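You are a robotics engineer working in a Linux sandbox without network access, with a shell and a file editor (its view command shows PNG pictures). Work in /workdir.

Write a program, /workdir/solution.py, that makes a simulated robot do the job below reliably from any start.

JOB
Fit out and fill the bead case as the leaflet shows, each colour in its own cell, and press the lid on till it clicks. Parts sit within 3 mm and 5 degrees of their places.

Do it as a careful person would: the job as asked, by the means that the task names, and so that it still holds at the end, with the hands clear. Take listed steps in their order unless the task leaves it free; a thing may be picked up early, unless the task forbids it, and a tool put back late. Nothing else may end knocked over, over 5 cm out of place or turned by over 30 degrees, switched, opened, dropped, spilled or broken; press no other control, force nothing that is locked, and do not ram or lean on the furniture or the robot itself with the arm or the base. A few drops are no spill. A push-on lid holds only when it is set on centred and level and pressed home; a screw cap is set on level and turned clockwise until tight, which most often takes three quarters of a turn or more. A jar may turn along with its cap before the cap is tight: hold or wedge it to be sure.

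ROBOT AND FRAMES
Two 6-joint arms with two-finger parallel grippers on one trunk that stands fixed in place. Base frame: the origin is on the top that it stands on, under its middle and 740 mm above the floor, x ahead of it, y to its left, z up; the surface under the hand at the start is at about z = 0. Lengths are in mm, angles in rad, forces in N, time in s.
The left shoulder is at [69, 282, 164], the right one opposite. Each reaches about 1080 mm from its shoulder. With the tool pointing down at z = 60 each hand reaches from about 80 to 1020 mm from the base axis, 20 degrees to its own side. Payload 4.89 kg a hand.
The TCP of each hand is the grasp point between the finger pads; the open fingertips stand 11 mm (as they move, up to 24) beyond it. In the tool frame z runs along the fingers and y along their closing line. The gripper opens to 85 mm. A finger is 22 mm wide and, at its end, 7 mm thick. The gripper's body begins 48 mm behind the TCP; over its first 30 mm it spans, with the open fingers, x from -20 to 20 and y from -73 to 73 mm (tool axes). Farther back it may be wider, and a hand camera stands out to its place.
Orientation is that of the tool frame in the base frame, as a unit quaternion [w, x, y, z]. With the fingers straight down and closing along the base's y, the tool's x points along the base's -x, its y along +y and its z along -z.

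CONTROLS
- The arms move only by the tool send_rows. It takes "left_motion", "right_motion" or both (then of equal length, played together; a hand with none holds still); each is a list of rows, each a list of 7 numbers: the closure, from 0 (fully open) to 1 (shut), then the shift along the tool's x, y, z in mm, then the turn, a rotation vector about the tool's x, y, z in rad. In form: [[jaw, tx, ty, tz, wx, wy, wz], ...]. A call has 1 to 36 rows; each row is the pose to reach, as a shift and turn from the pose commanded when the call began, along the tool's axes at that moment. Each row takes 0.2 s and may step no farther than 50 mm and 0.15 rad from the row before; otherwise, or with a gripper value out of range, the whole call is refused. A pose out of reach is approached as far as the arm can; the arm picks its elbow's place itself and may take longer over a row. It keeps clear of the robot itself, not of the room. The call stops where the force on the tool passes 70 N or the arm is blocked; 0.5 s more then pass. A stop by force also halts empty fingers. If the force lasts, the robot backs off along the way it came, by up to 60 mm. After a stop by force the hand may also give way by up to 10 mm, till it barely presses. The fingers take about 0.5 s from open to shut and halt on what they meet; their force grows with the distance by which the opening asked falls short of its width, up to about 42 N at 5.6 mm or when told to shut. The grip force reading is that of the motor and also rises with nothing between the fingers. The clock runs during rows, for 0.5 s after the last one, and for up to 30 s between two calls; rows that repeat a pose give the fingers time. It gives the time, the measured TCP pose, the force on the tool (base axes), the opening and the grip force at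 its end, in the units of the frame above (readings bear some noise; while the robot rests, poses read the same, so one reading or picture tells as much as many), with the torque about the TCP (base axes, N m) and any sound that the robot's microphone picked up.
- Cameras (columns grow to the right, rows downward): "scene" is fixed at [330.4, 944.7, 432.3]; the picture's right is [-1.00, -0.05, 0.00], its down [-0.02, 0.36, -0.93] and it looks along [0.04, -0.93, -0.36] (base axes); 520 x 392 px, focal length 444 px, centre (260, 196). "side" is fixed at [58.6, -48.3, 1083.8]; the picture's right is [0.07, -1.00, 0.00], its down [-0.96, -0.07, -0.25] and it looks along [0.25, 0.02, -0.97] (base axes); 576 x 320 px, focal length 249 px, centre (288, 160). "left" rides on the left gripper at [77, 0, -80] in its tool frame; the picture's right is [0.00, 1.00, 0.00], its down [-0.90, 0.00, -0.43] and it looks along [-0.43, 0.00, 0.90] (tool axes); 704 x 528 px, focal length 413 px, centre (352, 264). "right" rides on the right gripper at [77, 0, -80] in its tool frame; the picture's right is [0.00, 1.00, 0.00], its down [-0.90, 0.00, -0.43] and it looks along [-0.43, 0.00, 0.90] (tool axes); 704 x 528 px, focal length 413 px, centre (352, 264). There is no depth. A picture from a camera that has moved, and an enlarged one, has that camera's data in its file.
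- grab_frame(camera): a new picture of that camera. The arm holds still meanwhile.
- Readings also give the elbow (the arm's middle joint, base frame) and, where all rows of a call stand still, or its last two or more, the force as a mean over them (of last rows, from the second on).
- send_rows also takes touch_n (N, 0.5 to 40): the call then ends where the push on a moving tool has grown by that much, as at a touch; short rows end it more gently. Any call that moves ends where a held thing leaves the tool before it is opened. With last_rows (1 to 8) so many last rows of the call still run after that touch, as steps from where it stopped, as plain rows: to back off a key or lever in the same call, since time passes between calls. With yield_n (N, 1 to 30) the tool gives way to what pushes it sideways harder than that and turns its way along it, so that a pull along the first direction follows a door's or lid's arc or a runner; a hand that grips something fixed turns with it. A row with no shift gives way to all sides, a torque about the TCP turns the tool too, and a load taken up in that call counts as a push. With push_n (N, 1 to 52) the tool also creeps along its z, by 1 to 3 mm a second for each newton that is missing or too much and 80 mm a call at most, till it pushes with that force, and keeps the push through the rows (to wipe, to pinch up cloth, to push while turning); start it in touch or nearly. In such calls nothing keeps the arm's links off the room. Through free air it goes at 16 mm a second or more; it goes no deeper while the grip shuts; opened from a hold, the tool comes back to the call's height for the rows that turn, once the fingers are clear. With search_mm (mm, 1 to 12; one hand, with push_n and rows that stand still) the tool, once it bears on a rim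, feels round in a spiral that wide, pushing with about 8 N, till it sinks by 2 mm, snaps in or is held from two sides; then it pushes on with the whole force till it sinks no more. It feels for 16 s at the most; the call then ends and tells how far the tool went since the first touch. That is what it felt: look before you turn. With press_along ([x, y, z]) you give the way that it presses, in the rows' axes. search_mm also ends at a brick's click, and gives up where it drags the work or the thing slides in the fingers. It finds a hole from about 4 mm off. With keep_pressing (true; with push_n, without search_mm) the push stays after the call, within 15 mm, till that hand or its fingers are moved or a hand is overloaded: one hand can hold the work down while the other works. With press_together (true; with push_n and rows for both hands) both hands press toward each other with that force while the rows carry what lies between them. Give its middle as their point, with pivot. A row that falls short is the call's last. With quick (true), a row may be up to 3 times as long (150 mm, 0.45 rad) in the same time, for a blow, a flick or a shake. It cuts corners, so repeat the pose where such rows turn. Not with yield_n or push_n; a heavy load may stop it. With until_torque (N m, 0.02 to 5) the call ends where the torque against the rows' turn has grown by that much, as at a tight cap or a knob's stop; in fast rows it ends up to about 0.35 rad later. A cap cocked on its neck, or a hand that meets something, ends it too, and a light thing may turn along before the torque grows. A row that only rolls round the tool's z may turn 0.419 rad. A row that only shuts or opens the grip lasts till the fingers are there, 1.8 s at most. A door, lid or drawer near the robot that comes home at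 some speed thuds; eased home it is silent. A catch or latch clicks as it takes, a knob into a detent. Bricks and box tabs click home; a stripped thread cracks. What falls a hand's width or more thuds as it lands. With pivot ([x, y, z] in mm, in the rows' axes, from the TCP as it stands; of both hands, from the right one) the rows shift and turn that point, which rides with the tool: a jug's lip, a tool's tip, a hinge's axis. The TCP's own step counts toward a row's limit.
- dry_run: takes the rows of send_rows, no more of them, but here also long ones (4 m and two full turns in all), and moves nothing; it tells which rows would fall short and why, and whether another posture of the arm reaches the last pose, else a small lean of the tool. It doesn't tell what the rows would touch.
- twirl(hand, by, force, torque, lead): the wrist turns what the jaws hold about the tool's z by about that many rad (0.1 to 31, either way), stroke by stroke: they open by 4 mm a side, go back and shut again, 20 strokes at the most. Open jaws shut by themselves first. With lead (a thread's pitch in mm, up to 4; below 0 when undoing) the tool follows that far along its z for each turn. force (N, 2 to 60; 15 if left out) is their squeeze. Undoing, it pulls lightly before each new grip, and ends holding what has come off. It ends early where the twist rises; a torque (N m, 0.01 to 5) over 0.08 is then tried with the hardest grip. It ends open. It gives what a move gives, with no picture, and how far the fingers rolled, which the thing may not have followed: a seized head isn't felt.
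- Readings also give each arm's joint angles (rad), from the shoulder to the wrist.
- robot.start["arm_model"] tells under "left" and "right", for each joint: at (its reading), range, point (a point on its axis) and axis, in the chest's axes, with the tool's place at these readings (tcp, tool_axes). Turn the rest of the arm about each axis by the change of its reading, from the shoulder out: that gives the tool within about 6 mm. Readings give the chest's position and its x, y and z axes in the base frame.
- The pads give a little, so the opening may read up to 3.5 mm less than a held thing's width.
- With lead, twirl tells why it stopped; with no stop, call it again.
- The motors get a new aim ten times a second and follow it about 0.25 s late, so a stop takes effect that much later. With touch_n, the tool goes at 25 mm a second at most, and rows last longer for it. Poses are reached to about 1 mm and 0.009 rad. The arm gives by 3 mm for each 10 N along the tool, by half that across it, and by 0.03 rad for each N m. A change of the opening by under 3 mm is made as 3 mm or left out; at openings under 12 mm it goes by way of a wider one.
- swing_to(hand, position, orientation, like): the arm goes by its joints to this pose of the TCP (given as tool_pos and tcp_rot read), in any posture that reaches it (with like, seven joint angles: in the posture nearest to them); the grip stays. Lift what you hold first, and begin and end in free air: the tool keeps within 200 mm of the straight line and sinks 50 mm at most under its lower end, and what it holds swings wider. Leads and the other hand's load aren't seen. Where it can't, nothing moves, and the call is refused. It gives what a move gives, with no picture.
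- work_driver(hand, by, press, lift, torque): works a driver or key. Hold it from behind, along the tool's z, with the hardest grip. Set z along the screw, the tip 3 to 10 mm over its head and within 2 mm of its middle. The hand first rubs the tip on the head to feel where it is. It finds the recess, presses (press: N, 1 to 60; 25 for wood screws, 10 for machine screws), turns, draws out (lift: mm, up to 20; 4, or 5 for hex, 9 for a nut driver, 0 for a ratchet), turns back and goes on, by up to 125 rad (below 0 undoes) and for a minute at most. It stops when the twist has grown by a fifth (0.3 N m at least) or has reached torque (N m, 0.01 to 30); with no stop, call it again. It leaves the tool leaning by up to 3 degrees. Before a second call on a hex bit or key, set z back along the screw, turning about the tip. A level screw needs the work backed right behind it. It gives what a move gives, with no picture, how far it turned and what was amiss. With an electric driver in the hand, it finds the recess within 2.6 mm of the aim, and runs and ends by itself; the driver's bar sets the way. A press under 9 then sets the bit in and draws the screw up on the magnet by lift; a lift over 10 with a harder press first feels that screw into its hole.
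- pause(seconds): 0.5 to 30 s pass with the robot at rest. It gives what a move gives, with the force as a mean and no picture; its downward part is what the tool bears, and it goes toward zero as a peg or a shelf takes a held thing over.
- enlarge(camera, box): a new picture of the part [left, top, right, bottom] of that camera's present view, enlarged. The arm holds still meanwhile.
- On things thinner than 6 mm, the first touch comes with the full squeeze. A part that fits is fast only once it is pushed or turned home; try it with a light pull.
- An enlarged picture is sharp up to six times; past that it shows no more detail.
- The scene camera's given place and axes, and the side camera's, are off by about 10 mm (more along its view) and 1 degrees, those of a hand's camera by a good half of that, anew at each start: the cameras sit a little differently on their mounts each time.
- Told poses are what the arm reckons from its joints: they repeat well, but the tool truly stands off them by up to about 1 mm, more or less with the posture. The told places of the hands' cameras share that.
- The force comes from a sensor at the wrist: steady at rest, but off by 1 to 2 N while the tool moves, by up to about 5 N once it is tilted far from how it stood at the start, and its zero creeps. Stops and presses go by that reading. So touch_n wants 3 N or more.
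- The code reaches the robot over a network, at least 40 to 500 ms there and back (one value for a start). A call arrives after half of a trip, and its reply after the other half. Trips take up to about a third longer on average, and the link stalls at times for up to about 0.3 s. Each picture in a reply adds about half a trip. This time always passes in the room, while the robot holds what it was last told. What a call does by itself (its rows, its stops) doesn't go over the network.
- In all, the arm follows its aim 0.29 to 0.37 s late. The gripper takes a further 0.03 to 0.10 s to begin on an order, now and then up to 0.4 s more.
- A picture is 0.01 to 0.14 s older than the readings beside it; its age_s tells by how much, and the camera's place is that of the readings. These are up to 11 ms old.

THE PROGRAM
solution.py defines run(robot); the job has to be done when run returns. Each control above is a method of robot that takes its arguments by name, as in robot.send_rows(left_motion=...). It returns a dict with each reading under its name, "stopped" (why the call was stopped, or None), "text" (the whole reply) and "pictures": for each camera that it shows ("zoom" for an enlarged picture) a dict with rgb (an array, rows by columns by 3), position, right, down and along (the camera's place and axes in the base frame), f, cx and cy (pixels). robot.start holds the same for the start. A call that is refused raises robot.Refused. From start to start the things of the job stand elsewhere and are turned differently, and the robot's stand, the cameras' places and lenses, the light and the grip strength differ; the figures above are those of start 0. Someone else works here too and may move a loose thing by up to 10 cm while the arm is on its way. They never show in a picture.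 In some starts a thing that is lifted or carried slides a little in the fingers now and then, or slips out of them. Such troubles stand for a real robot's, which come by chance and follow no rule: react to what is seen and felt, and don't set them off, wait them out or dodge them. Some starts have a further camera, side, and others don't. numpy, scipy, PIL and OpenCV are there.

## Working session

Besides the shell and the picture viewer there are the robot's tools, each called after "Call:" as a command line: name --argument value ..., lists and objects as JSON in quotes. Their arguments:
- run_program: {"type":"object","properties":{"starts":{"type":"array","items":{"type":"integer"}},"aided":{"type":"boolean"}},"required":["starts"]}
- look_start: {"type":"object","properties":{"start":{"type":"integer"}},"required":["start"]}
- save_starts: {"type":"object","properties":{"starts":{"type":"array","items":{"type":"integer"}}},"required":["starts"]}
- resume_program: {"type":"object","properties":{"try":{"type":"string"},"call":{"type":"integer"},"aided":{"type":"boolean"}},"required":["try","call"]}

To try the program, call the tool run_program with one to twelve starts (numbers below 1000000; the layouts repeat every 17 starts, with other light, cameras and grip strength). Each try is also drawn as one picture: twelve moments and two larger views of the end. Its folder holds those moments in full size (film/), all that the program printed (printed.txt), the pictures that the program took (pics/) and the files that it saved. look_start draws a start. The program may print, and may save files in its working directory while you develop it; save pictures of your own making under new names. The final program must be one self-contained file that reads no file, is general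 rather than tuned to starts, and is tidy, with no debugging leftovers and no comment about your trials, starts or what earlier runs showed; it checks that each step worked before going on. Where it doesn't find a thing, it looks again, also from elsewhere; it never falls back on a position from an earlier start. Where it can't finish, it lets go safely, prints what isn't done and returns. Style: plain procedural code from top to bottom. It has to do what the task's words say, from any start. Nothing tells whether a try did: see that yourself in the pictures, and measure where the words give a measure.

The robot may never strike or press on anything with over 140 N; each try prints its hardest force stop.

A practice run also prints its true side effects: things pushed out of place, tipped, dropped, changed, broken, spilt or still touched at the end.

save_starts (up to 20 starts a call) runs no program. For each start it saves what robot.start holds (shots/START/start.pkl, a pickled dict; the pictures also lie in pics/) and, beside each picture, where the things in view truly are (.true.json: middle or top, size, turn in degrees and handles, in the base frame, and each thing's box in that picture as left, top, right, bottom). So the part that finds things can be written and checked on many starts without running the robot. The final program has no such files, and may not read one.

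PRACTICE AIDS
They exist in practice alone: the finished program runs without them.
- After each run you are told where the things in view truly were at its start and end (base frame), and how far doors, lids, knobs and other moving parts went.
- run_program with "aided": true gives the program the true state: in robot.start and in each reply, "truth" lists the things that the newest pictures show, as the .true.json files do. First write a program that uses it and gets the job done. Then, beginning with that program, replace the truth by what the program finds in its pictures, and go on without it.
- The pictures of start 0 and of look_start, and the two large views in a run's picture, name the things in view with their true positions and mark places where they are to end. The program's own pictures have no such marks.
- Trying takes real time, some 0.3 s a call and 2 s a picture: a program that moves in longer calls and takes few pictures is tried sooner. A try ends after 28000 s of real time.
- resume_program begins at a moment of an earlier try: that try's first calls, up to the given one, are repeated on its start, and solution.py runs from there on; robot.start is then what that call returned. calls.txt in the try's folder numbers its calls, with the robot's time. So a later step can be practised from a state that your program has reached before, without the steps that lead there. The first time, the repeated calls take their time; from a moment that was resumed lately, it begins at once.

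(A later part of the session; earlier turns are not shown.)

```bash
cd /workdir; cat src/60_job.py
```

```text
# ---------------------------------------------------------------- looking

TABLE_MIDDLE, TABLE_SPAN = (280, 0), 520
SURVEY = [(440, 330, 340, 20), (440, 80, 340, 20), (300, 40, 340, 30), (330, 230, 330, 40), (340, 230, 190, 60)]
AROUND_CASE = [(0, 25, 300), (0, -15, 260), (-80, 0, 240), (-150, 5, 260), (-80, 35, 250), (70, 0, 240)]


def look(hand):
    reply = state["robot"].grab_frame(camera=hand)
    keep(hand, reply)
    return view_from(hand, reply["pictures"][hand], opening(hand))


def work_with(hand):
    park(OTHER[hand])
    state["busy"] = hand


def hand_for(p):
    return state["busy"] if abs(p[1]) < 120 else "left" if p[1] > 0 else "right"


def look_from(hand, poses):
    return [look(hand) for p in poses if travel(hand, p) is None]


def survey(hand):
    """Views of one hand's half of the table."""
    work_with(hand)
    state["jaw"][hand] = 85
    return look_from(hand, [pose(x, y * SIDE[hand], z, 0, pitch) for x, y, z, pitch in SURVEY])


def look_at(hand, p, distance, count):
    """Views of a place from this many sides."""
    views = []
    for poses in viewpoints(hand, p, distance):
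        if len(views) < count and any(travel(hand, q) is None for q in poses[:3]):
            views.append(look(hand))
    return views


def learn_the_table():
    """Calibrate both hands' cameras on the case and find the parts.  Returns whether the case was found."""
    views = []
    for hand in reversed(HANDS):
        wide = survey(hand)
        balance(wide)
        for guess in standing_seeds(views + wide, "case", TABLE_MIDDLE, TABLE_SPAN, 3):
            state["mount"][hand] = np.zeros(6)
            close = look_from(hand, [aim(guess + UP * 14, yaw * SIDE[hand], pitch, far) for yaw, pitch, far in AROUND_CASE])
            if len(close) >= 3:
                case, support = calibrate(close + wide, calibrate(close, guess)[0])
                note("calibrated", hand, state["mount"][hand], support, case)
                if support > 0.55:
                    break
        else:
            return False
        views += wide + close
    state["leaflet"] = leaflet_foot(views) - 8
    things = state["things"]
    things["case"] = right_way_round(views, "case", case)
    for name in ["rack", *PLACES]:
        p = locate(views, name, TABLE_MIDDLE, TABLE_SPAN)
        note("found", name, p)
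        if p is not None:
            things[name] = p
    order_dividers()
    return True


def order_dividers():
    """Number the dividers from the long ones' end of the rack on, so that each is taken with one side free."""
    things = state["things"]
    long, short = ([name for name in step if name in things] for step in STEPS[:2])
    if long and short:
        way = np.mean([things[name] for name in short], axis=0) - np.mean([things[name] for name in long], axis=0)
        for names in (long, short):
            things.update(zip(names, sorted((things[name] for name in names), key=lambda p: p[:2] @ way[:2])))


def search(name):
    """Find a part anew, first about where it was last known and then on the whole table.  Returns whether it is found."""
    state["seated"].pop(name, None)
    last = state["things"].pop(name, None)
    note("SEARCH", name, last)
    places = [] if last is None else [last]
    for attempt in range(4):
        if not places:
            views = survey(OTHER[state["busy"]])
            views += survey(OTHER[state["busy"]])
            places = standing_seeds(views, name, TABLE_MIDDLE, TABLE_SPAN, 3)
        if not places:
            break
        place = pose(*places.pop(0)[:2], 20)
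        hand = hand_for(place)
        work_with(hand)
        state["jaw"][hand] = 85
        views = look_at(hand, place, 270, 4)
        p = locate(views, name, place, 190) if views else None
        if p is not None:
            note("FOUND", name, p)
            state["things"][name] = p
            return True
    return False


def update_case(views, name="case"):
    """Fit the case anew.  Returns how far it has moved, or None if it isn't there."""
    before = where("case")
    p, support = fit(views, name, before, (4, 4, 0, 2, 0, 0), (14, 5, 3))
    note("case", p - before, support)
    if support < 0.55:
        return None
    state["things"]["case"] = p
    return apart(p, before) + 1.5 * abs(wrap(p[3] - before[3]))


def update_part(views, name):
    """Fit a resting part anew.  Returns how far it has moved, or None if it isn't there."""
    before = where(name)
    p, support = fit(views, name, before, (4, 4, 0, 0 if kind_of(name) == "pot" else 2, 0, 0), (14, 5, 3))
    shift = to_local(before, p[:3])
    note("part", name, shift, wrap(p[3] - before[3]), support, off_truth(name, p))
    if support < 0.4:
        return None
    if "divider" in name and len(views) == 1 and abs(shift[1]) < 2.5:
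        # Seen edge on, a divider's ends are less sure than its sides.
        p[:3] = to_world(before, np.clip(shift, [-1, -3, -3], [1, 3, 3]))
    state["things"][name] = p
    return apart(p, before)


def examine(name):
    """Look at a short divider from both sides to see which of its ends is notched."""
    hand = hand_for(where(name))
    work_with(hand)
    views = look_at(hand, where(name), 190, 2)
    if not views or update_part(views, name) is None:
        return search(name)
    state["things"][name] = right_way_round(views, name, where(name))
    return True


# ---------------------------------------------------------------- taking and carrying

def holds(hand, grasp):
    return abs(opening(hand) - grasp["width"]) < (1.7 if grasp["width"] < 5 else 3.5)


def set_load(hand, name, grasp):
    x, y, z = HALF[kind_of(name)]
    corners = drum(x, -z, z)[::5] if kind_of(name) == "pot" else np.vstack([block(x * k, y, -z, z) for k in (0, 0.5, 1)])
    state["load"][hand] = np.c_[to_local(grasp["pose"], corners), np.zeros(len(corners))]
    state["things"].pop(name, None)


def release(hand, name, grasp, width):
    """Open the fingers; the part is then taken to be where the hand had it."""
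    state["things"][name] = compose(state["at"][hand], inverse(grasp["pose"]))
    state["load"][hand] = np.zeros((0, 4))
    grip(hand, width)


def way_out(hand, p):
    """Poses that lead up from this one until the hand and its load are above everything on the table."""
    tops = [to_world(where(name), block(*HALF[kind_of(name)][:2], -HALF[kind_of(name)][2], HALF[kind_of(name)][2]))[:, 2].max()
            for name in state["things"] if apart(where(name), p) < 400]
    height = max(tops + [52]) + 9
    for back in (0, 30, 60, 90):
        aside = backed_off(p + UP * 12, back)
        above = aside + UP * max(0, height - lowest(hand, aside))
        if clearance(hand, above) > min(12, clearance(hand, p) - 3):
            break
    return [aside, above]


def withdraw(hand):
    """Take the empty hand out the way it came, and up."""
    back = backed_off(state["at"][hand], 30)
    move(hand, [back, *way_out(hand, back)], rest=1)


def recover(hand, name, grasp):
    """After a part has slipped from the fingers, let it come to rest and find it."""
    note("LOST", name, state["at"][hand])
    state["things"][name] = compose(state["at"][hand], inverse(grasp["pose"]))
    state["load"][hand] = np.zeros((0, 4))
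    move(hand, way_out(hand, state["at"][hand]), rest=8)
    return search(name)


def hover(name):
    """Bring a hand over the part, ready to take it.  Returns the hand and the grasp, or None."""
    for hand, grasp in choose_grasps(name):
        work_with(hand)
        at = unwound(hand, compose(where(name), grasp["pose"]))
        start = backed_off(at, 75)
        above = start if lowest(hand, start) > 60 else way_out(hand, start)[1]
        state["jaw"][hand] = grasp["wide"]
        if travel(hand, above) is None and in_reach(hand, [start, at, at + UP * 12]):
            note("grasp", name, hand, grasp["use"], grasp["wide"], at)
            return hand, grasp
    return None


def close_on(hand, name, grasp):
    """Go in, checking on the way that the part is still there, and shut the fingers.  Returns whether they hold it."""
    def target():
        return unwound(hand, compose(where(name), grasp["pose"]))

    for back in (75, 28):
        settle(hand, backed_off(target(), back))
        moved = update_part([look(hand)], name)
        if moved is None or moved > 5:
            return False
    at, flat = target(), grasp["width"] == 30
    settle(hand, backed_off(at, 24))
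    if flat:
        # A divider that lies flat is taken with the fingertips just clear of what it lies on.
        if move(hand, [backed_off(at, -4)], stride=3, touch_n=4):
            move(hand, [backed_off(state["at"][hand], 2.2)])
    else:
        move(hand, [at], stride=8, touch_n=8)
    if to_local(at, measured(hand)[:3])[2] < 4:
        grip(hand, 0)
        if holds(hand, grasp):
            return True
        grip(hand, grasp["wide"])
    state["failed"].append((name, hand, grasp["use"]))
    return False


def take(name):
    """Pick a part up.  Returns the hand and the grasp, or None."""
    for _ in range(5):
        choice = hover(name)
        if choice is None:
            return None
        hand, grasp = choice
        if close_on(hand, name, grasp):
            set_load(hand, name, grasp)
            move(hand, [state["at"][hand] + UP * 12], stride=8) or move(hand, way_out(hand, state["at"][hand] - UP * 12), rest=1)
            if holds(hand, grasp):
                return hand, grasp
            found = recover(hand, name, grasp)
        else:
            withdraw(hand)
            found = search(name)
        if not found:
            return None
    return None


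def set_down(hand, name, grasp):
    """Put the held part on free table and find it there."""
    for p in resting_options(hand, name, grasp):
        at = unwound(hand, compose(p, grasp["pose"]))
        if travel(hand, way_out(hand, at)[1]) is None or not holds(hand, grasp):
            break
    else:
        return False
    if holds(hand, grasp):
        move(hand, [at + UP * 14]) or move(hand, [at - UP * 3], stride=5, touch_n=4)
    if not holds(hand, grasp):
        return recover(hand, name, grasp)
    release(hand, name, grasp, grasp["width"] + 14)
    withdraw(hand)
    state["things"][name] = p
    return tilt(p) < 1 or search(name)


# ---------------------------------------------------------------- putting in

def in_hand(view, hand, name, grasp):
    """The grasp as the hand's own camera sees it; the part is then marked as being in the way of that view."""
    kind = kind_of(name)
    guess = compose(measured(hand), inverse(grasp["pose"]))
    doubt = (3, 3, 3, 0, 0, 0) if kind == "pot" else (2, 1, 3, 1, 2, 0)
    p, support = fit([view], name, guess, doubt, (14, 5, 3))
    level = state["at"][hand] * [0, 0, 0, 1, 0, 0]
    error = np.r_[to_local(level, p[:3] - guess[:3])[:2], 0, wrap(p[3] - guess[3]), 0, 0] * (support > 0.5)
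    note("in hand", to_local(level, p[:3] - guess[:3]), wrap(p[3:] - guess[3:]), support, off_truth(name, guess))
    limit = {"pot": (5, 2, 0, 0, 0, 0), "lid": (0.5, 1.5, 0, 1, 0, 0)}.get(kind, (1, 1.5, 0, 1, 0, 0))
    error = np.clip(error, np.negative(limit), limit)
    p = guess + np.r_[to_world(level, error[:3]), error[3:]]
    if kind != "lid":
        x, y, z = HALF[kind]
        view["in the way"] = [to_world(p, drum(x, -z, z) if kind == "pot" else block(x, y, -z, z))]
        view.pop("hidden")
    return compose(inverse(p), measured(hand))


def line_up(hand, name, grasp, goal, height, nudge):
    """Bring the held part over its goal by sight.  Returns the hand's pose at the goal, or None."""
    def target(held):
        return unwound(hand, compose(compose(where("case"), goal + pose(*nudge, 0)), held))

    for _ in range(4):
        above = target(grasp["pose"]) + UP * height
        if travel(hand, compose(above, pose(-20, 0, 0)) * [1, 1, 0, 1, 1, 1] + UP * (above[2] + 4)) or not holds(hand, grasp):
            return None
        view = look(hand)
        held = in_hand(view, hand, name, grasp)
        before = where("case")
        moved = update_case([view], "veiled case" if name == "lid" else "case")
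        if name == "lid" and moved is not None and moved < 2.5:
            state["things"]["case"] = before
        if moved is None:
            p = locate(look_at(hand, before, 300, 3), "case", before, 160)
            if p is None:
                return None
            state["things"]["case"] = p
        elif moved < 5:
            at = target(held)
            return at if settle(hand, at + UP * height) is None else None
    return None


def lower(hand, name, at):
    """Lower the held part into its place.  Returns whether it got there."""
    kind = kind_of(name)
    if kind == "lid":
        return press_lid(hand, at)
    if kind == "clip box":
        # The channel is too narrow for the fingers, which stop just above the case's rim.
        at = at + UP * (53.5 + tip_reach(20) - at[2])
        move(hand, [at], stride=4, touch_n=5)
        return measured(hand)[2] - at[2] < 3
    move(hand, [at - UP * 2.5], stride=4, touch_n=5 if kind == "pot" else 10)
    note("lowered", measured(hand)[2] - at[2])
    return measured(hand)[2] - at[2] < 9


def press_lid(hand, at):
    """Set the lid on and press it down by steps.  Returns whether it clicked."""
    move(hand, [at - UP * 3], stride=2, touch_n=5)
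    note("lid touch", measured(hand)[2] - at[2])
    for _ in range(12):
        heard = state["reply"]["text"]
        if "snap" in heard or "click" in heard:
            move(hand, [state["at"][hand] - UP * 2, at + UP])
            return True
        if state["reply"][hand + "_contact_force"][2] > 40:
            break
        move(hand, [state["at"][hand] - UP * 2], rest=1)
    return False


def sits_right(views, name):
    """Whether the part is seen in its place; if so it counts as seated there."""
    kind, place = kind_of(name), PLACES[name]
    doubt = (4, 4, 2, 0, 0, 0) if kind == "pot" else (2, 3, 2, 2, 2, 0) if len(views) > 1 else (3, 3, 0, 2, 0, 0)
    p, support = fit(views, name, compose(where("case"), place), doubt, (12, 5, 3))
    error = compose(inverse(compose(where("case"), place)), p)
    note("SITS", name, error, support, off_place(name))
    if support < 0.35 or np.linalg.norm(error[:2]) > 2.7 or abs(error[2]) > 3.5 or np.abs(error[3:]).max() > 4:
        return False
    state["seated"][name] = compose(place, error * [1, 1, 0, 0, 0, 0])
    return True


def put_in(hand, name, grasp):
    """Put the held part in its place and check it.  Returns whether it sits there."""
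    kind = kind_of(name)
    goal = best_goal(hand, name, grasp)[1]
    height = 15 if kind == "lid" else 57
    for nudge in ((0, 0), (0, 0), (1.5, 1), (-1.5, -1), (1.5, -1), (-1.5, 1)):
        at = line_up(hand, name, grasp, goal, height, nudge)
        home = at is not None and lower(hand, name, at)
        if not holds(hand, grasp):
            recover(hand, name, grasp)
            return False
        if home:
            break
        note("JAM", name)
        if at is not None:
            move(hand, [at + UP * height], stride=10)
    else:
        set_down(hand, name, grasp)
        return False
    release(hand, name, grasp, {"pot": 37.5, "clip box": 24.5, "lid": 40}.get(kind, 14))
    if kind == "pot" and PLACES[name][1] > 0:
        move(hand, [state["at"][hand] + np.r_[axes(where("case")) @ [0, 3, 3], 0, 0, 0]], stride=1.5)
    move(hand, [state["at"][hand] + UP * 12], stride=4)
    move(hand, [compose(state["at"][hand], pose(-20, 0, 0)) * [1, 1, 0, 1, 1, 1] + UP * (at[2] + 85)][:0] + [state["at"][hand] + UP * 45])
    state["jaw"][hand] = 60
    move(hand, [compose(state["at"][hand], pose(-20, 0, 0)) + UP * 30], rest=1)
    views = [look(hand)]
    if "divider" in kind:
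        views += look_at(hand, compose(where("case"), PLACES[name]), 210, 1)
    update_case(views, "veiled case" if kind == "lid" else "case")
    if sits_right(views, name):
        return True
    search(name)
    return False


def fit_in(name):
    """Take one part and put it in its place.  Returns whether it sits there."""
    note("==", name)
    if name not in state["things"] and not search(name):
        return False
    if kind_of(name) == "short divider" and not examine(name):
        return False
    for _ in range(6):
        choice = take(name) if name in state["things"] else None
        if choice is None:
            return False
        hand, grasp = choice
        if grasp["use"] == "put in":
            if put_in(hand, name, grasp):
                return True
        elif not set_down(hand, name, grasp):
            return False
    return False


def do_the_job():
    for hand in HANDS:
        move(hand, [state["at"][hand] * [1, 1, 0, 1, 1, 1] + UP * 345])
    for hand in HANDS:
        park(hand)
    if not learn_the_table():
        return
    for step in STEPS:
        for name in list(step) * 3:
            if name not in state["seated"]:
                fit_in(name)
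        if any(name not in state["seated"] for name in step):
            return


def run(robot):
    state.update(robot=robot, reply=robot.start, busy="right", leaflet=520.0, things={}, seated={}, failed=[], gain={})
    for key, value in (("jaw", 85), ("mount", np.zeros(6)), ("load", np.zeros((0, 4)))):
        state[key] = dict.fromkeys(HANDS, value)
    state["commanded"] = {hand: measured(hand) for hand in HANDS}
    state["at"] = {hand: measured(hand) * [1, 1, 1, 0, 0, 0] for hand in HANDS}
    try:
        do_the_job()
    except robot.Refused as refusal:
        print("The robot refused a call:", refusal)
    for hand in HANDS:
        park(hand)
    missing = [name for name in PLACES if name not in state["seated"]]
    print("Not in place: " + ", ".join(missing) if missing else "The case is filled and its lid is on.")
```

```bash
cd /workdir; cat src/25_parts.py src/30_see.py
```

```text
# ---------------------------------------------------------------- the parts

def block(x, y, low, high, corner=0.0, centre=(0, 0)):
    """The corners of an upright block with these half sizes, rounded as seen from above."""
    turns = np.radians([0, 30, 60, 90] if corner else [0])
    ring = [(sx * (x - corner + corner * np.cos(t)), sy * (y - corner + corner * np.sin(t)))
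            for sx in (-1, 1) for sy in (-1, 1) for t in turns]
    return np.array([[u + centre[0], v + centre[1], z] for u, v in ring for z in (low, high)], float)


def drum(radius, low, high):
    turns = np.linspace(0, 2 * np.pi, 48, endpoint=False)
    return np.array([[radius * np.cos(t), radius * np.sin(t), z] for t in turns for z in (low, high)])


# Half sizes.  A part's pose is that of its middle, with its x along it and its z up when it stands.
HALF = {"case": (93, 71, 26), "long divider": (89.5, 1.5, 15), "short divider": (54, 1.5, 15),
        "pot": (17, 17, 21), "clip box": (83, 10, 20), "lid": (96.5, 74.5, 19), "rack": (48, 74, 6)}


def kind_of(name):
    return next(kind for kind in HALF if kind in name)


def upper_face(p, solid):
    """The corners of the block's face that looks up in this pose."""
    up = axes(p)[2]
    axis = np.argmax(np.abs(up))
    heights = solid[:, axis] * np.sign(up[axis])
    return solid[heights > heights.max() - 0.01]


def shape_of(name, p, eye):
    """The coloured solids by which a part in this pose is recognised from a place given in its own axes."""
    kind = kind_of(name)
    x, y, z = HALF[kind]
    if kind == "case":
        body = np.vstack([block(x, y, -z, z - 1.2, 3), block(x - 0.9, y - 0.9, z - 0.2, z - 0.1, 2)])
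        mouth = block(x - 3, y - 3, z - 0.8, z + 20)
        return [(name, body, z - 0.6)] + ([("not rim", mouth, z - 0.8)] if name == "case" else [])
    if kind == "rack":
        return [("rack", block(x, y, -z, z))]
    if kind == "pot":
        return [(name.split()[0], np.vstack([drum(16.55, 9.6, 20.6), drum(16.1, 9.1, 21)]))]
    if kind == "lid":
        bar = np.vstack([block(41, 6.9, 12, 17), block(43, 5, 12, 17), block(41, 5, 10, 19)])
        return [("handle", bar)] + [("handle", block(5, 6, -8, 10, centre=(side * 37.5, 0)), -8) for side in (-1, 1)]
    if kind == "clip box":
        caps = [upper_face(p, block(6.5, y, -z, z, centre=(side * 76.5, 0))) for side in (-1, 1)]
        return [("white", block(x, y - 0.5, 0.5 - z, z - 0.5))] + [("bright", cap) for cap in caps]
    plate = np.vstack([block(x - 3, y, -z, z), block(x, y, 3 - z, z - 3)])
    long, standing = kind == "long divider", abs(axes(p)[2, 2]) > 0.9
    if standing and abs(eye[1]) < 6:
        return [("white", plate)] if long else [("grey", plate[plate[:, 2] > 0]), ("dark", plate, 3 - z)]
    if standing:
        top = upper_face(p, block(x - 0.5, y, -z, z))
        return [("white", top)] if long else [("grey", top), ("dark", plate)]
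    return [("white" if long else "grey", plate)]


def blocks_of(name):
    """The blocks that a part is made of: for each its middle and its half sizes."""
    kind = kind_of(name)
    if kind == "lid":
        return [((0, 0, -13.5), (96.5, 74.5, 5.5)), ((0, 0, 5), (43, 7, 14))]
    if kind != "case":
        return [((0, 0, 0), HALF[kind])]
    walls = [((91.5 * side, 0, 0), (1.5, 71, 26)) for side in (-1, 1)]
    walls += [((0, 69.5 * side, 0), (93, 1.5, 26)) for side in (-1, 1)]
    ribs = [((87 * side, y, -5.5), (3, 4.5, 16.5)) for side in (-1, 1) for y in (17, -34)]
    ribs += [((x, 65, -5.5), (4.5, 3, 16.5)) for x in (-45, 0, 45)]
    return [((0, 0, -24), (93, 71, 2))] + walls + ribs


# The leaflet's steps, each with its parts and their places in the case's axes.
COLUMNS = (-67.7, -22.5, 22.5, 67.7)
STEPS = [
    {"long divider 1": pose(0, 16.9, -7), "long divider 2": pose(0, -34.1, -7)},
    {f"short divider {i + 1}": pose(x, 13.1, -7, 90) for i, x in enumerate((-45, 0, 45))},
    {colour + " pot": pose(x, 42.8, -1) for colour, x in zip(("red", "orange", "yellow", "green"), COLUMNS)},
    {colour + " pot": pose(x, -8.5, -1) for colour, x in zip(("teal", "blue", "purple", "pink"), COLUMNS)},
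    {"clip box": pose(0, -54.6, -2)},
    {"lid": pose(0, 0, 37)}]
PLACES = {name: place for step in STEPS for name, place in step.items()}


def where(name):
    """A part's pose as last seen; what is in its place goes with the case."""
    if name in state["seated"]:
        return compose(state["things"]["case"], state["seated"][name])
    return state["things"].get(name)


# ---------------------------------------------------------------- pictures

SINE = 0.43
COSINE = np.sqrt(1 - SINE ** 2)
CAMERA_PLACE = np.array([-77.0, 0.0, 80.0])
CAMERA_AXES = np.array([[0, COSINE, SINE], [1, 0, 0], [0, SINE, -COSINE]])


def view_from(hand, picture, width):
    """A picture with the pose and the opening of the hand that took it."""
    u, _, vt = np.linalg.svd(np.array([picture["right"], picture["down"], picture["along"]]).T)
    turn = u @ vt @ CAMERA_AXES.T
    return {"hand": hand, "pose": pose_of(picture["position"] - turn @ CAMERA_PLACE, turn), "opening": width,
            "rgb": picture["rgb"].astype(np.float32), "f": picture["f"], "maps": {}, "in the way": [],
            "centre": np.array([picture["cx"], picture["cy"]]) - 0.5}


def camera(view, mount=None):
    """The place and the axes of the camera that took a view."""
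    mount = state["mount"][view["hand"]] if mount is None else mount
    turn = axes(view["pose"]) @ CAMERA_AXES
    return to_world(view["pose"], CAMERA_PLACE) + turn @ mount[:3], turn @ axes(mount)


def project(view, points, mount=None):
    """The pixels of these points, and their depths."""
    place, turn = camera(view, mount)
    local = (np.asarray(points, float) - place) @ turn
    depth = np.maximum(local[..., 2], 5.0)
    return local[..., :2] / depth[..., None] * view["f"] + view["centre"], depth


def on_level(view, pixels, height):
    """Where the rays through these pixels meet a level plane."""
    place, turn = camera(view)
    flat = (np.asarray(pixels, float) - view["centre"]) / view["f"]
    rays = np.concatenate([flat, np.ones_like(flat[..., :1])], axis=-1) @ turn.T
    return place + rays * ((height - place[2]) / np.minimum(rays[..., 2], -1e-3))[..., None]


def sample(image, pixels, beyond=0.0):
    """The image's values at these pixels."""
    shape = pixels.shape[:-1]
    flat = np.clip(pixels.reshape(-1, 2), -1e4, 1e4).astype(np.float32)
    grid = np.pad(flat, ((0, -len(flat) % 1024 + 1024), (0, 0))).reshape(-1, 1024, 2)
    values = cv2.remap(image, grid, None, cv2.INTER_LINEAR, borderValue=(beyond,) * 3)
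    return values.reshape(-1, *image.shape[2:])[:len(flat)].reshape(*shape, *image.shape[2:])


def cover(view, solids, grow=0):
    """A mask of the pixels that these convex solids cover."""
    mask = np.zeros(view["rgb"].shape[:2], np.uint8)
    for solid in solids:
        pixels, depth = project(view, solid)
        if depth.max() > 5:
            cv2.fillConvexPoly(mask, cv2.convexHull(np.round(np.clip(pixels, -2e4, 2e4)).astype(np.int32)), 1)
    return cv2.dilate(mask, np.ones((2 * grow + 1,) * 2, np.uint8)) if grow else mask


def finger_solids(p, width):
    """Convex solids that enclose the fingers and their links."""
    tip, half = -tip_reach(width), max(width, 0) / 2
    solids = []
    for side in (-1, 1):
        solids += [block(11.3, 3.7, tip, tip + 38, centre=(0, side * (half + 3.7))),
                   np.vstack([block(7.5, 1, tip + 6, tip + 7, centre=(0, side * (half + 9))),
                              block(7.5, 6.5, tip + 14, tip + 40, centre=(0, side * (half + 7)))]),
                   np.vstack([block(7, 11, tip + 39, tip + 56, 0, (0, side * (half + 13))),
                              block(7, 12, 47, 60, 0, (0, side * (0.3 * half + 48)))])]
    return [to_world(p, solid) for solid in solids]


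def hidden(view):
    """Where the view's own fingers, and whatever else was said to be in the way, hide the room."""
    if "hidden" not in view:
        solids = finger_solids(view["pose"], view["opening"]) + view["in the way"]
        view["hidden"] = cover(view, solids, 3 if state["mount"][view["hand"]].any() else 25).astype(np.float32)
    return view["hidden"]


# ---------------------------------------------------------------- colours

TABLE_TINT = np.array([1.11, 1.0, 0.82], np.float32)
# For each cap its hue, how far the hue may be off, and the saturation at which the colour begins.
CAPS = {"red": (359, 11, 0.36), "orange": (27, 12, 0.52), "yellow": (49, 9, 0.42), "green": (124, 25, 0.28),
        "teal": (177, 14, 0.33), "blue": (228, 14, 0.33), "purple": (273, 22, 0.24), "pink": (327, 22, 0.2)}


def ramp(values, zero, one):
    return np.clip((values - zero) / (one - zero), 0, 1)


def balance(views):
    """Take one hand's colour balance and brightness from the bare wood in its views."""
    places = np.stack(np.meshgrid(np.arange(170, 460, 6), np.arange(-330, 330, 6), 0), axis=-1).reshape(-1, 3)
    colours = []
    for view in views:
        pixels = project(view, places)[0]
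        colours.append(sample(view["rgb"], pixels[sample(hidden(view), pixels, 1.0) < 0.1]))
    colours = np.vstack(colours)
    warmth = (colours[:, 0] - colours[:, 2]) / (colours[:, 0] + colours[:, 2] + 1)
    wood = colours[np.abs(warmth - np.median(warmth)) < 0.04]
    state["gain"][views[0]["hand"]] = TABLE_TINT / np.median(wood, axis=0)


def colour_map(view, colour):
    """For each pixel, from 0 to 1, how well it shows this colour."""
    if "hsv" not in view:
        rgb = cv2.GaussianBlur(view["rgb"], (0, 0), 0.6) * state["gain"][view["hand"]]
        view["hsv"] = cv2.split(cv2.cvtColor(rgb.astype(np.float32), cv2.COLOR_RGB2HSV))
        view["warmth"] = (rgb[..., 0] - rgb[..., 2]) / (rgb[..., 0] + rgb[..., 2] + 0.1)
    if colour not in view["maps"]:
        (hue, saturation, value), warmth = view["hsv"], view["warmth"]
        if colour in CAPS:
            middle, spread, pale = CAPS[colour]
            likeness = ramp(np.abs(wrap(hue - middle)), spread + 2, spread - 3) * ramp(saturation, pale - 0.05, pale + 0.08)
            likeness *= ramp(value, 0.12, 0.22)
        elif colour == "case":
            likeness = ramp(warmth, 0.05, -0.16)
        elif colour == "not rim":
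            likeness = 1 - ramp(warmth, 0.0, -0.25) * ramp(np.log(value + 0.02), -1.1, 0.2)
        elif colour == "veiled case":
            likeness = ramp(warmth, 0.06, -0.04)
        elif colour == "handle":
            likeness = ramp(warmth, -0.06, -0.26) * ramp(np.abs(hue - 196), 26, 16)
        elif colour == "white":
            likeness = ramp(np.abs(warmth - 0.02), 0.2, 0.02) * ramp(value, 0.2, 0.75) * ramp(value, -2.0, 1.4)
        elif colour == "bright":
            likeness = ramp(saturation, 0.22, 0.1) * ramp(value, 0.7, 1.35)
        elif colour == "rack":
            likeness = ramp(warmth, 0.16, 0.32) * ramp(saturation, 0.75, 0.6)
        elif colour == "busy":
            light = np.log(value + 0.05)
            likeness = ramp(cv2.GaussianBlur(np.abs(light - cv2.GaussianBlur(light, (0, 0), 2)), (0, 0), 1.5), 0.01, 0.08)
        elif colour == "grey":
            likeness = ramp(np.abs(warmth), 0.2, 0.04) * ramp(value, 1.15, 0.6)
        else:
            likeness = ramp(np.log(value + 0.02), 0.0, -1.6)
        view["maps"] = {**dict(list(view["maps"].items())[-2:]), colour: likeness.astype(np.float32)}
    return view["maps"][colour]


# ---------------------------------------------------------------- fitting outlines

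def outline(view, p, solid, level=None, spacing=5.0):
    """Points of a convex solid that lie on its outline in a view: in its own axes, as pixels, and their normals.

    With a level, only the points at that height of the solid count.
    """
    pixels, depth = project(view, to_world(p, solid))
    first = cv2.convexHull(pixels.astype(np.float32), returnPoints=False)[:, 0]
    second = np.roll(first, -1)
    sides = pixels[second] - pixels[first]
    lengths = np.linalg.norm(sides, axis=1) + 1e-9
    corners = len(lengths) <= 8
    counts = np.where(corners & (lengths > 3), np.maximum(lengths / spacing, 4), lengths / spacing)
    ends = np.cumsum(counts)
    along = np.arange(0.5, ends[-1], max(1.0, ends[-1] / 1500))
    k = np.searchsorted(ends, along)
    share = (1 - (ends[k] - along) / counts[k])[:, None]
    near, far = (1 - share) / depth[first[k], None], share / depth[second[k], None]
    points = (solid[first[k]] * near + solid[second[k]] * far) / (near + far)
    at = pixels[first[k]] + sides[k] * share
    normals = np.c_[sides[k, 1], -sides[k, 0]] / lengths[k, None]
    height, width = view["rgb"].shape[:2]
    shown = (at > 4).all(axis=1) & (at < [width - 5, height - 5]).all(axis=1)
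    if level is not None:
        shown &= np.abs(points[:, 2] - level) < 1.2
    for offset in (-2, 2):
        shown &= sample(hidden(view), at + offset * normals) < 0.1
    return points[shown], at[shown], normals[shown]


def find_edges(view, colour, at, normals, reach):
    """Along each normal, how far out the colour ends, and how plainly."""
    offsets = np.arange(-reach - 3, reach + 3.1, 0.5)
    lines = at[:, None] + offsets[:, None] * normals[:, None]
    profile = sample(colour_map(view, colour), lines, np.nan)
    profile[sample(hidden(view), lines) > 0.5] = np.nan
    count = len(offsets) - 12
    steps_down = sum(profile[:, 6 - i:6 - i + count] - profile[:, 6 + i:6 + i + count] for i in (1, 2, 3, 4, 5)) / 5
    steps_down = np.nan_to_num(steps_down)
    best = np.argmax(steps_down * (1 - 0.35 * (offsets[6:-6] / reach) ** 2), axis=1)
    found, strength = offsets[6:-6][best], steps_down[np.arange(len(at)), best]
    close = np.arange(-3, 3.1, 0.5)
    rgb = sample(view["rgb"], at[:, None] + (found[:, None] + close)[..., None] * normals[:, None])
    rgb = rgb / (rgb.mean(axis=2, keepdims=True) + 10) ** (0.0 if colour in ("white", "bright", "grey", "dark", "not rim") else 0.7)
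    inside, outside = rgb[:, :3].mean(axis=1), rgb[:, -3:].mean(axis=1)
    change = inside - outside
    share = np.einsum("ijk,ik->ij", rgb[:, 3:-3] - outside[:, None], change) / ((change ** 2).sum(axis=1)[:, None] + 1e-6)
    return found + np.clip(np.clip(share, -0.1, 1.1).sum(axis=1) * 0.5 - 1.75, -1.2, 1.2), strength


def match(views, name, p, reach):
    """For each view the model's outline points, the pixels where the outline was found, and the normals."""
    matches, shown = [], 0
    for view in views:
        for colour, *solid in shape_of(name, p, to_local(p, camera(view)[0])):
            points, at, normals = outline(view, p, *solid)
            shown += len(points)
            if len(points):
                offset, strength = find_edges(view, colour, at, normals, reach)
                clear = strength > 0.2
                matches.append((view, points[clear], (at + offset[:, None] * normals)[clear], normals[clear]))
    return matches, shown


def misfit(matches, p, mount=None):
    errors = [((project(view, to_world(p, points), mount)[0] - found) * normals).sum(axis=1)
              for view, points, found, normals in matches]
    return np.concatenate(errors + [[]])


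def fit(views, name, guess, doubt, reaches=(12, 5, 3)):
    """Move a part from the guess onto its outline in the views.

    doubt gives how far the pose may be off: along its heading, across it and up, and in yaw, pitch and roll.
    Returns the pose and the share of the visible outline that was found there.
    """
    doubt = np.asarray(doubt, float)
    free = np.flatnonzero(doubt)
    change, support = np.zeros(len(free)), 0.0
    level, tilt = guess * [1, 1, 1, 1, 0, 0], guess * [0, 0, 0, 0, 1, 1]

    def moved(values):
        step = np.zeros(6)
        step[free] = values
        return compose(compose(level, step), tilt)

    for reach in reaches:
        matches, shown = match(views, name, moved(change), reach)
        if sum(len(entry[1]) for entry in matches) < 10:
            return moved(change), 0.0
        scale = max(0.6, reach / 5)

        def residuals(values):
            errors = misfit(matches, moved(values))
            return np.r_[errors / (1 + (errors / scale) ** 2) ** 0.3, 1.5 * values / doubt[free]]

        change = least_squares(residuals, change, diff_step=None, x_scale=1.0, max_nfev=12, ftol=1e-4).x
        support = np.count_nonzero(np.abs(misfit(matches, moved(change))) < 1.3) / max(shown, 20)
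    return moved(change), support


def calibrate(views, guess):
    """Find how one hand's camera sits on its mount, from views of the case.  Returns the case's pose and the support."""
    hand = views[0]["hand"]
    values, support = np.r_[state["mount"][hand], guess[[0, 1, 3]]], 0.0
    doubt = np.array([8, 8, 15, 1, 1, 1])

    def case(values):
        return pose(values[6], values[7], guess[2], values[8])

    for reach in (30, 14, 6, 3, 3):
        matches, shown = match(views, "case", case(values), reach)
        scale = max(0.5, reach / 4)

        def residuals(values):
            errors = misfit(matches, case(values), values[:6])
            return np.r_[errors / (1 + (errors / scale) ** 2) ** 0.3, values[:6] / doubt]

        values = least_squares(residuals, values, x_scale="jac", max_nfev=20, ftol=1e-5).x
        state["mount"][hand] = values[:6]
        support = np.count_nonzero(np.abs(misfit(matches, case(values))) < 1.3) / max(shown, 20)
        for view in views:
            view.pop("hidden", None)
    return case(values), support
```

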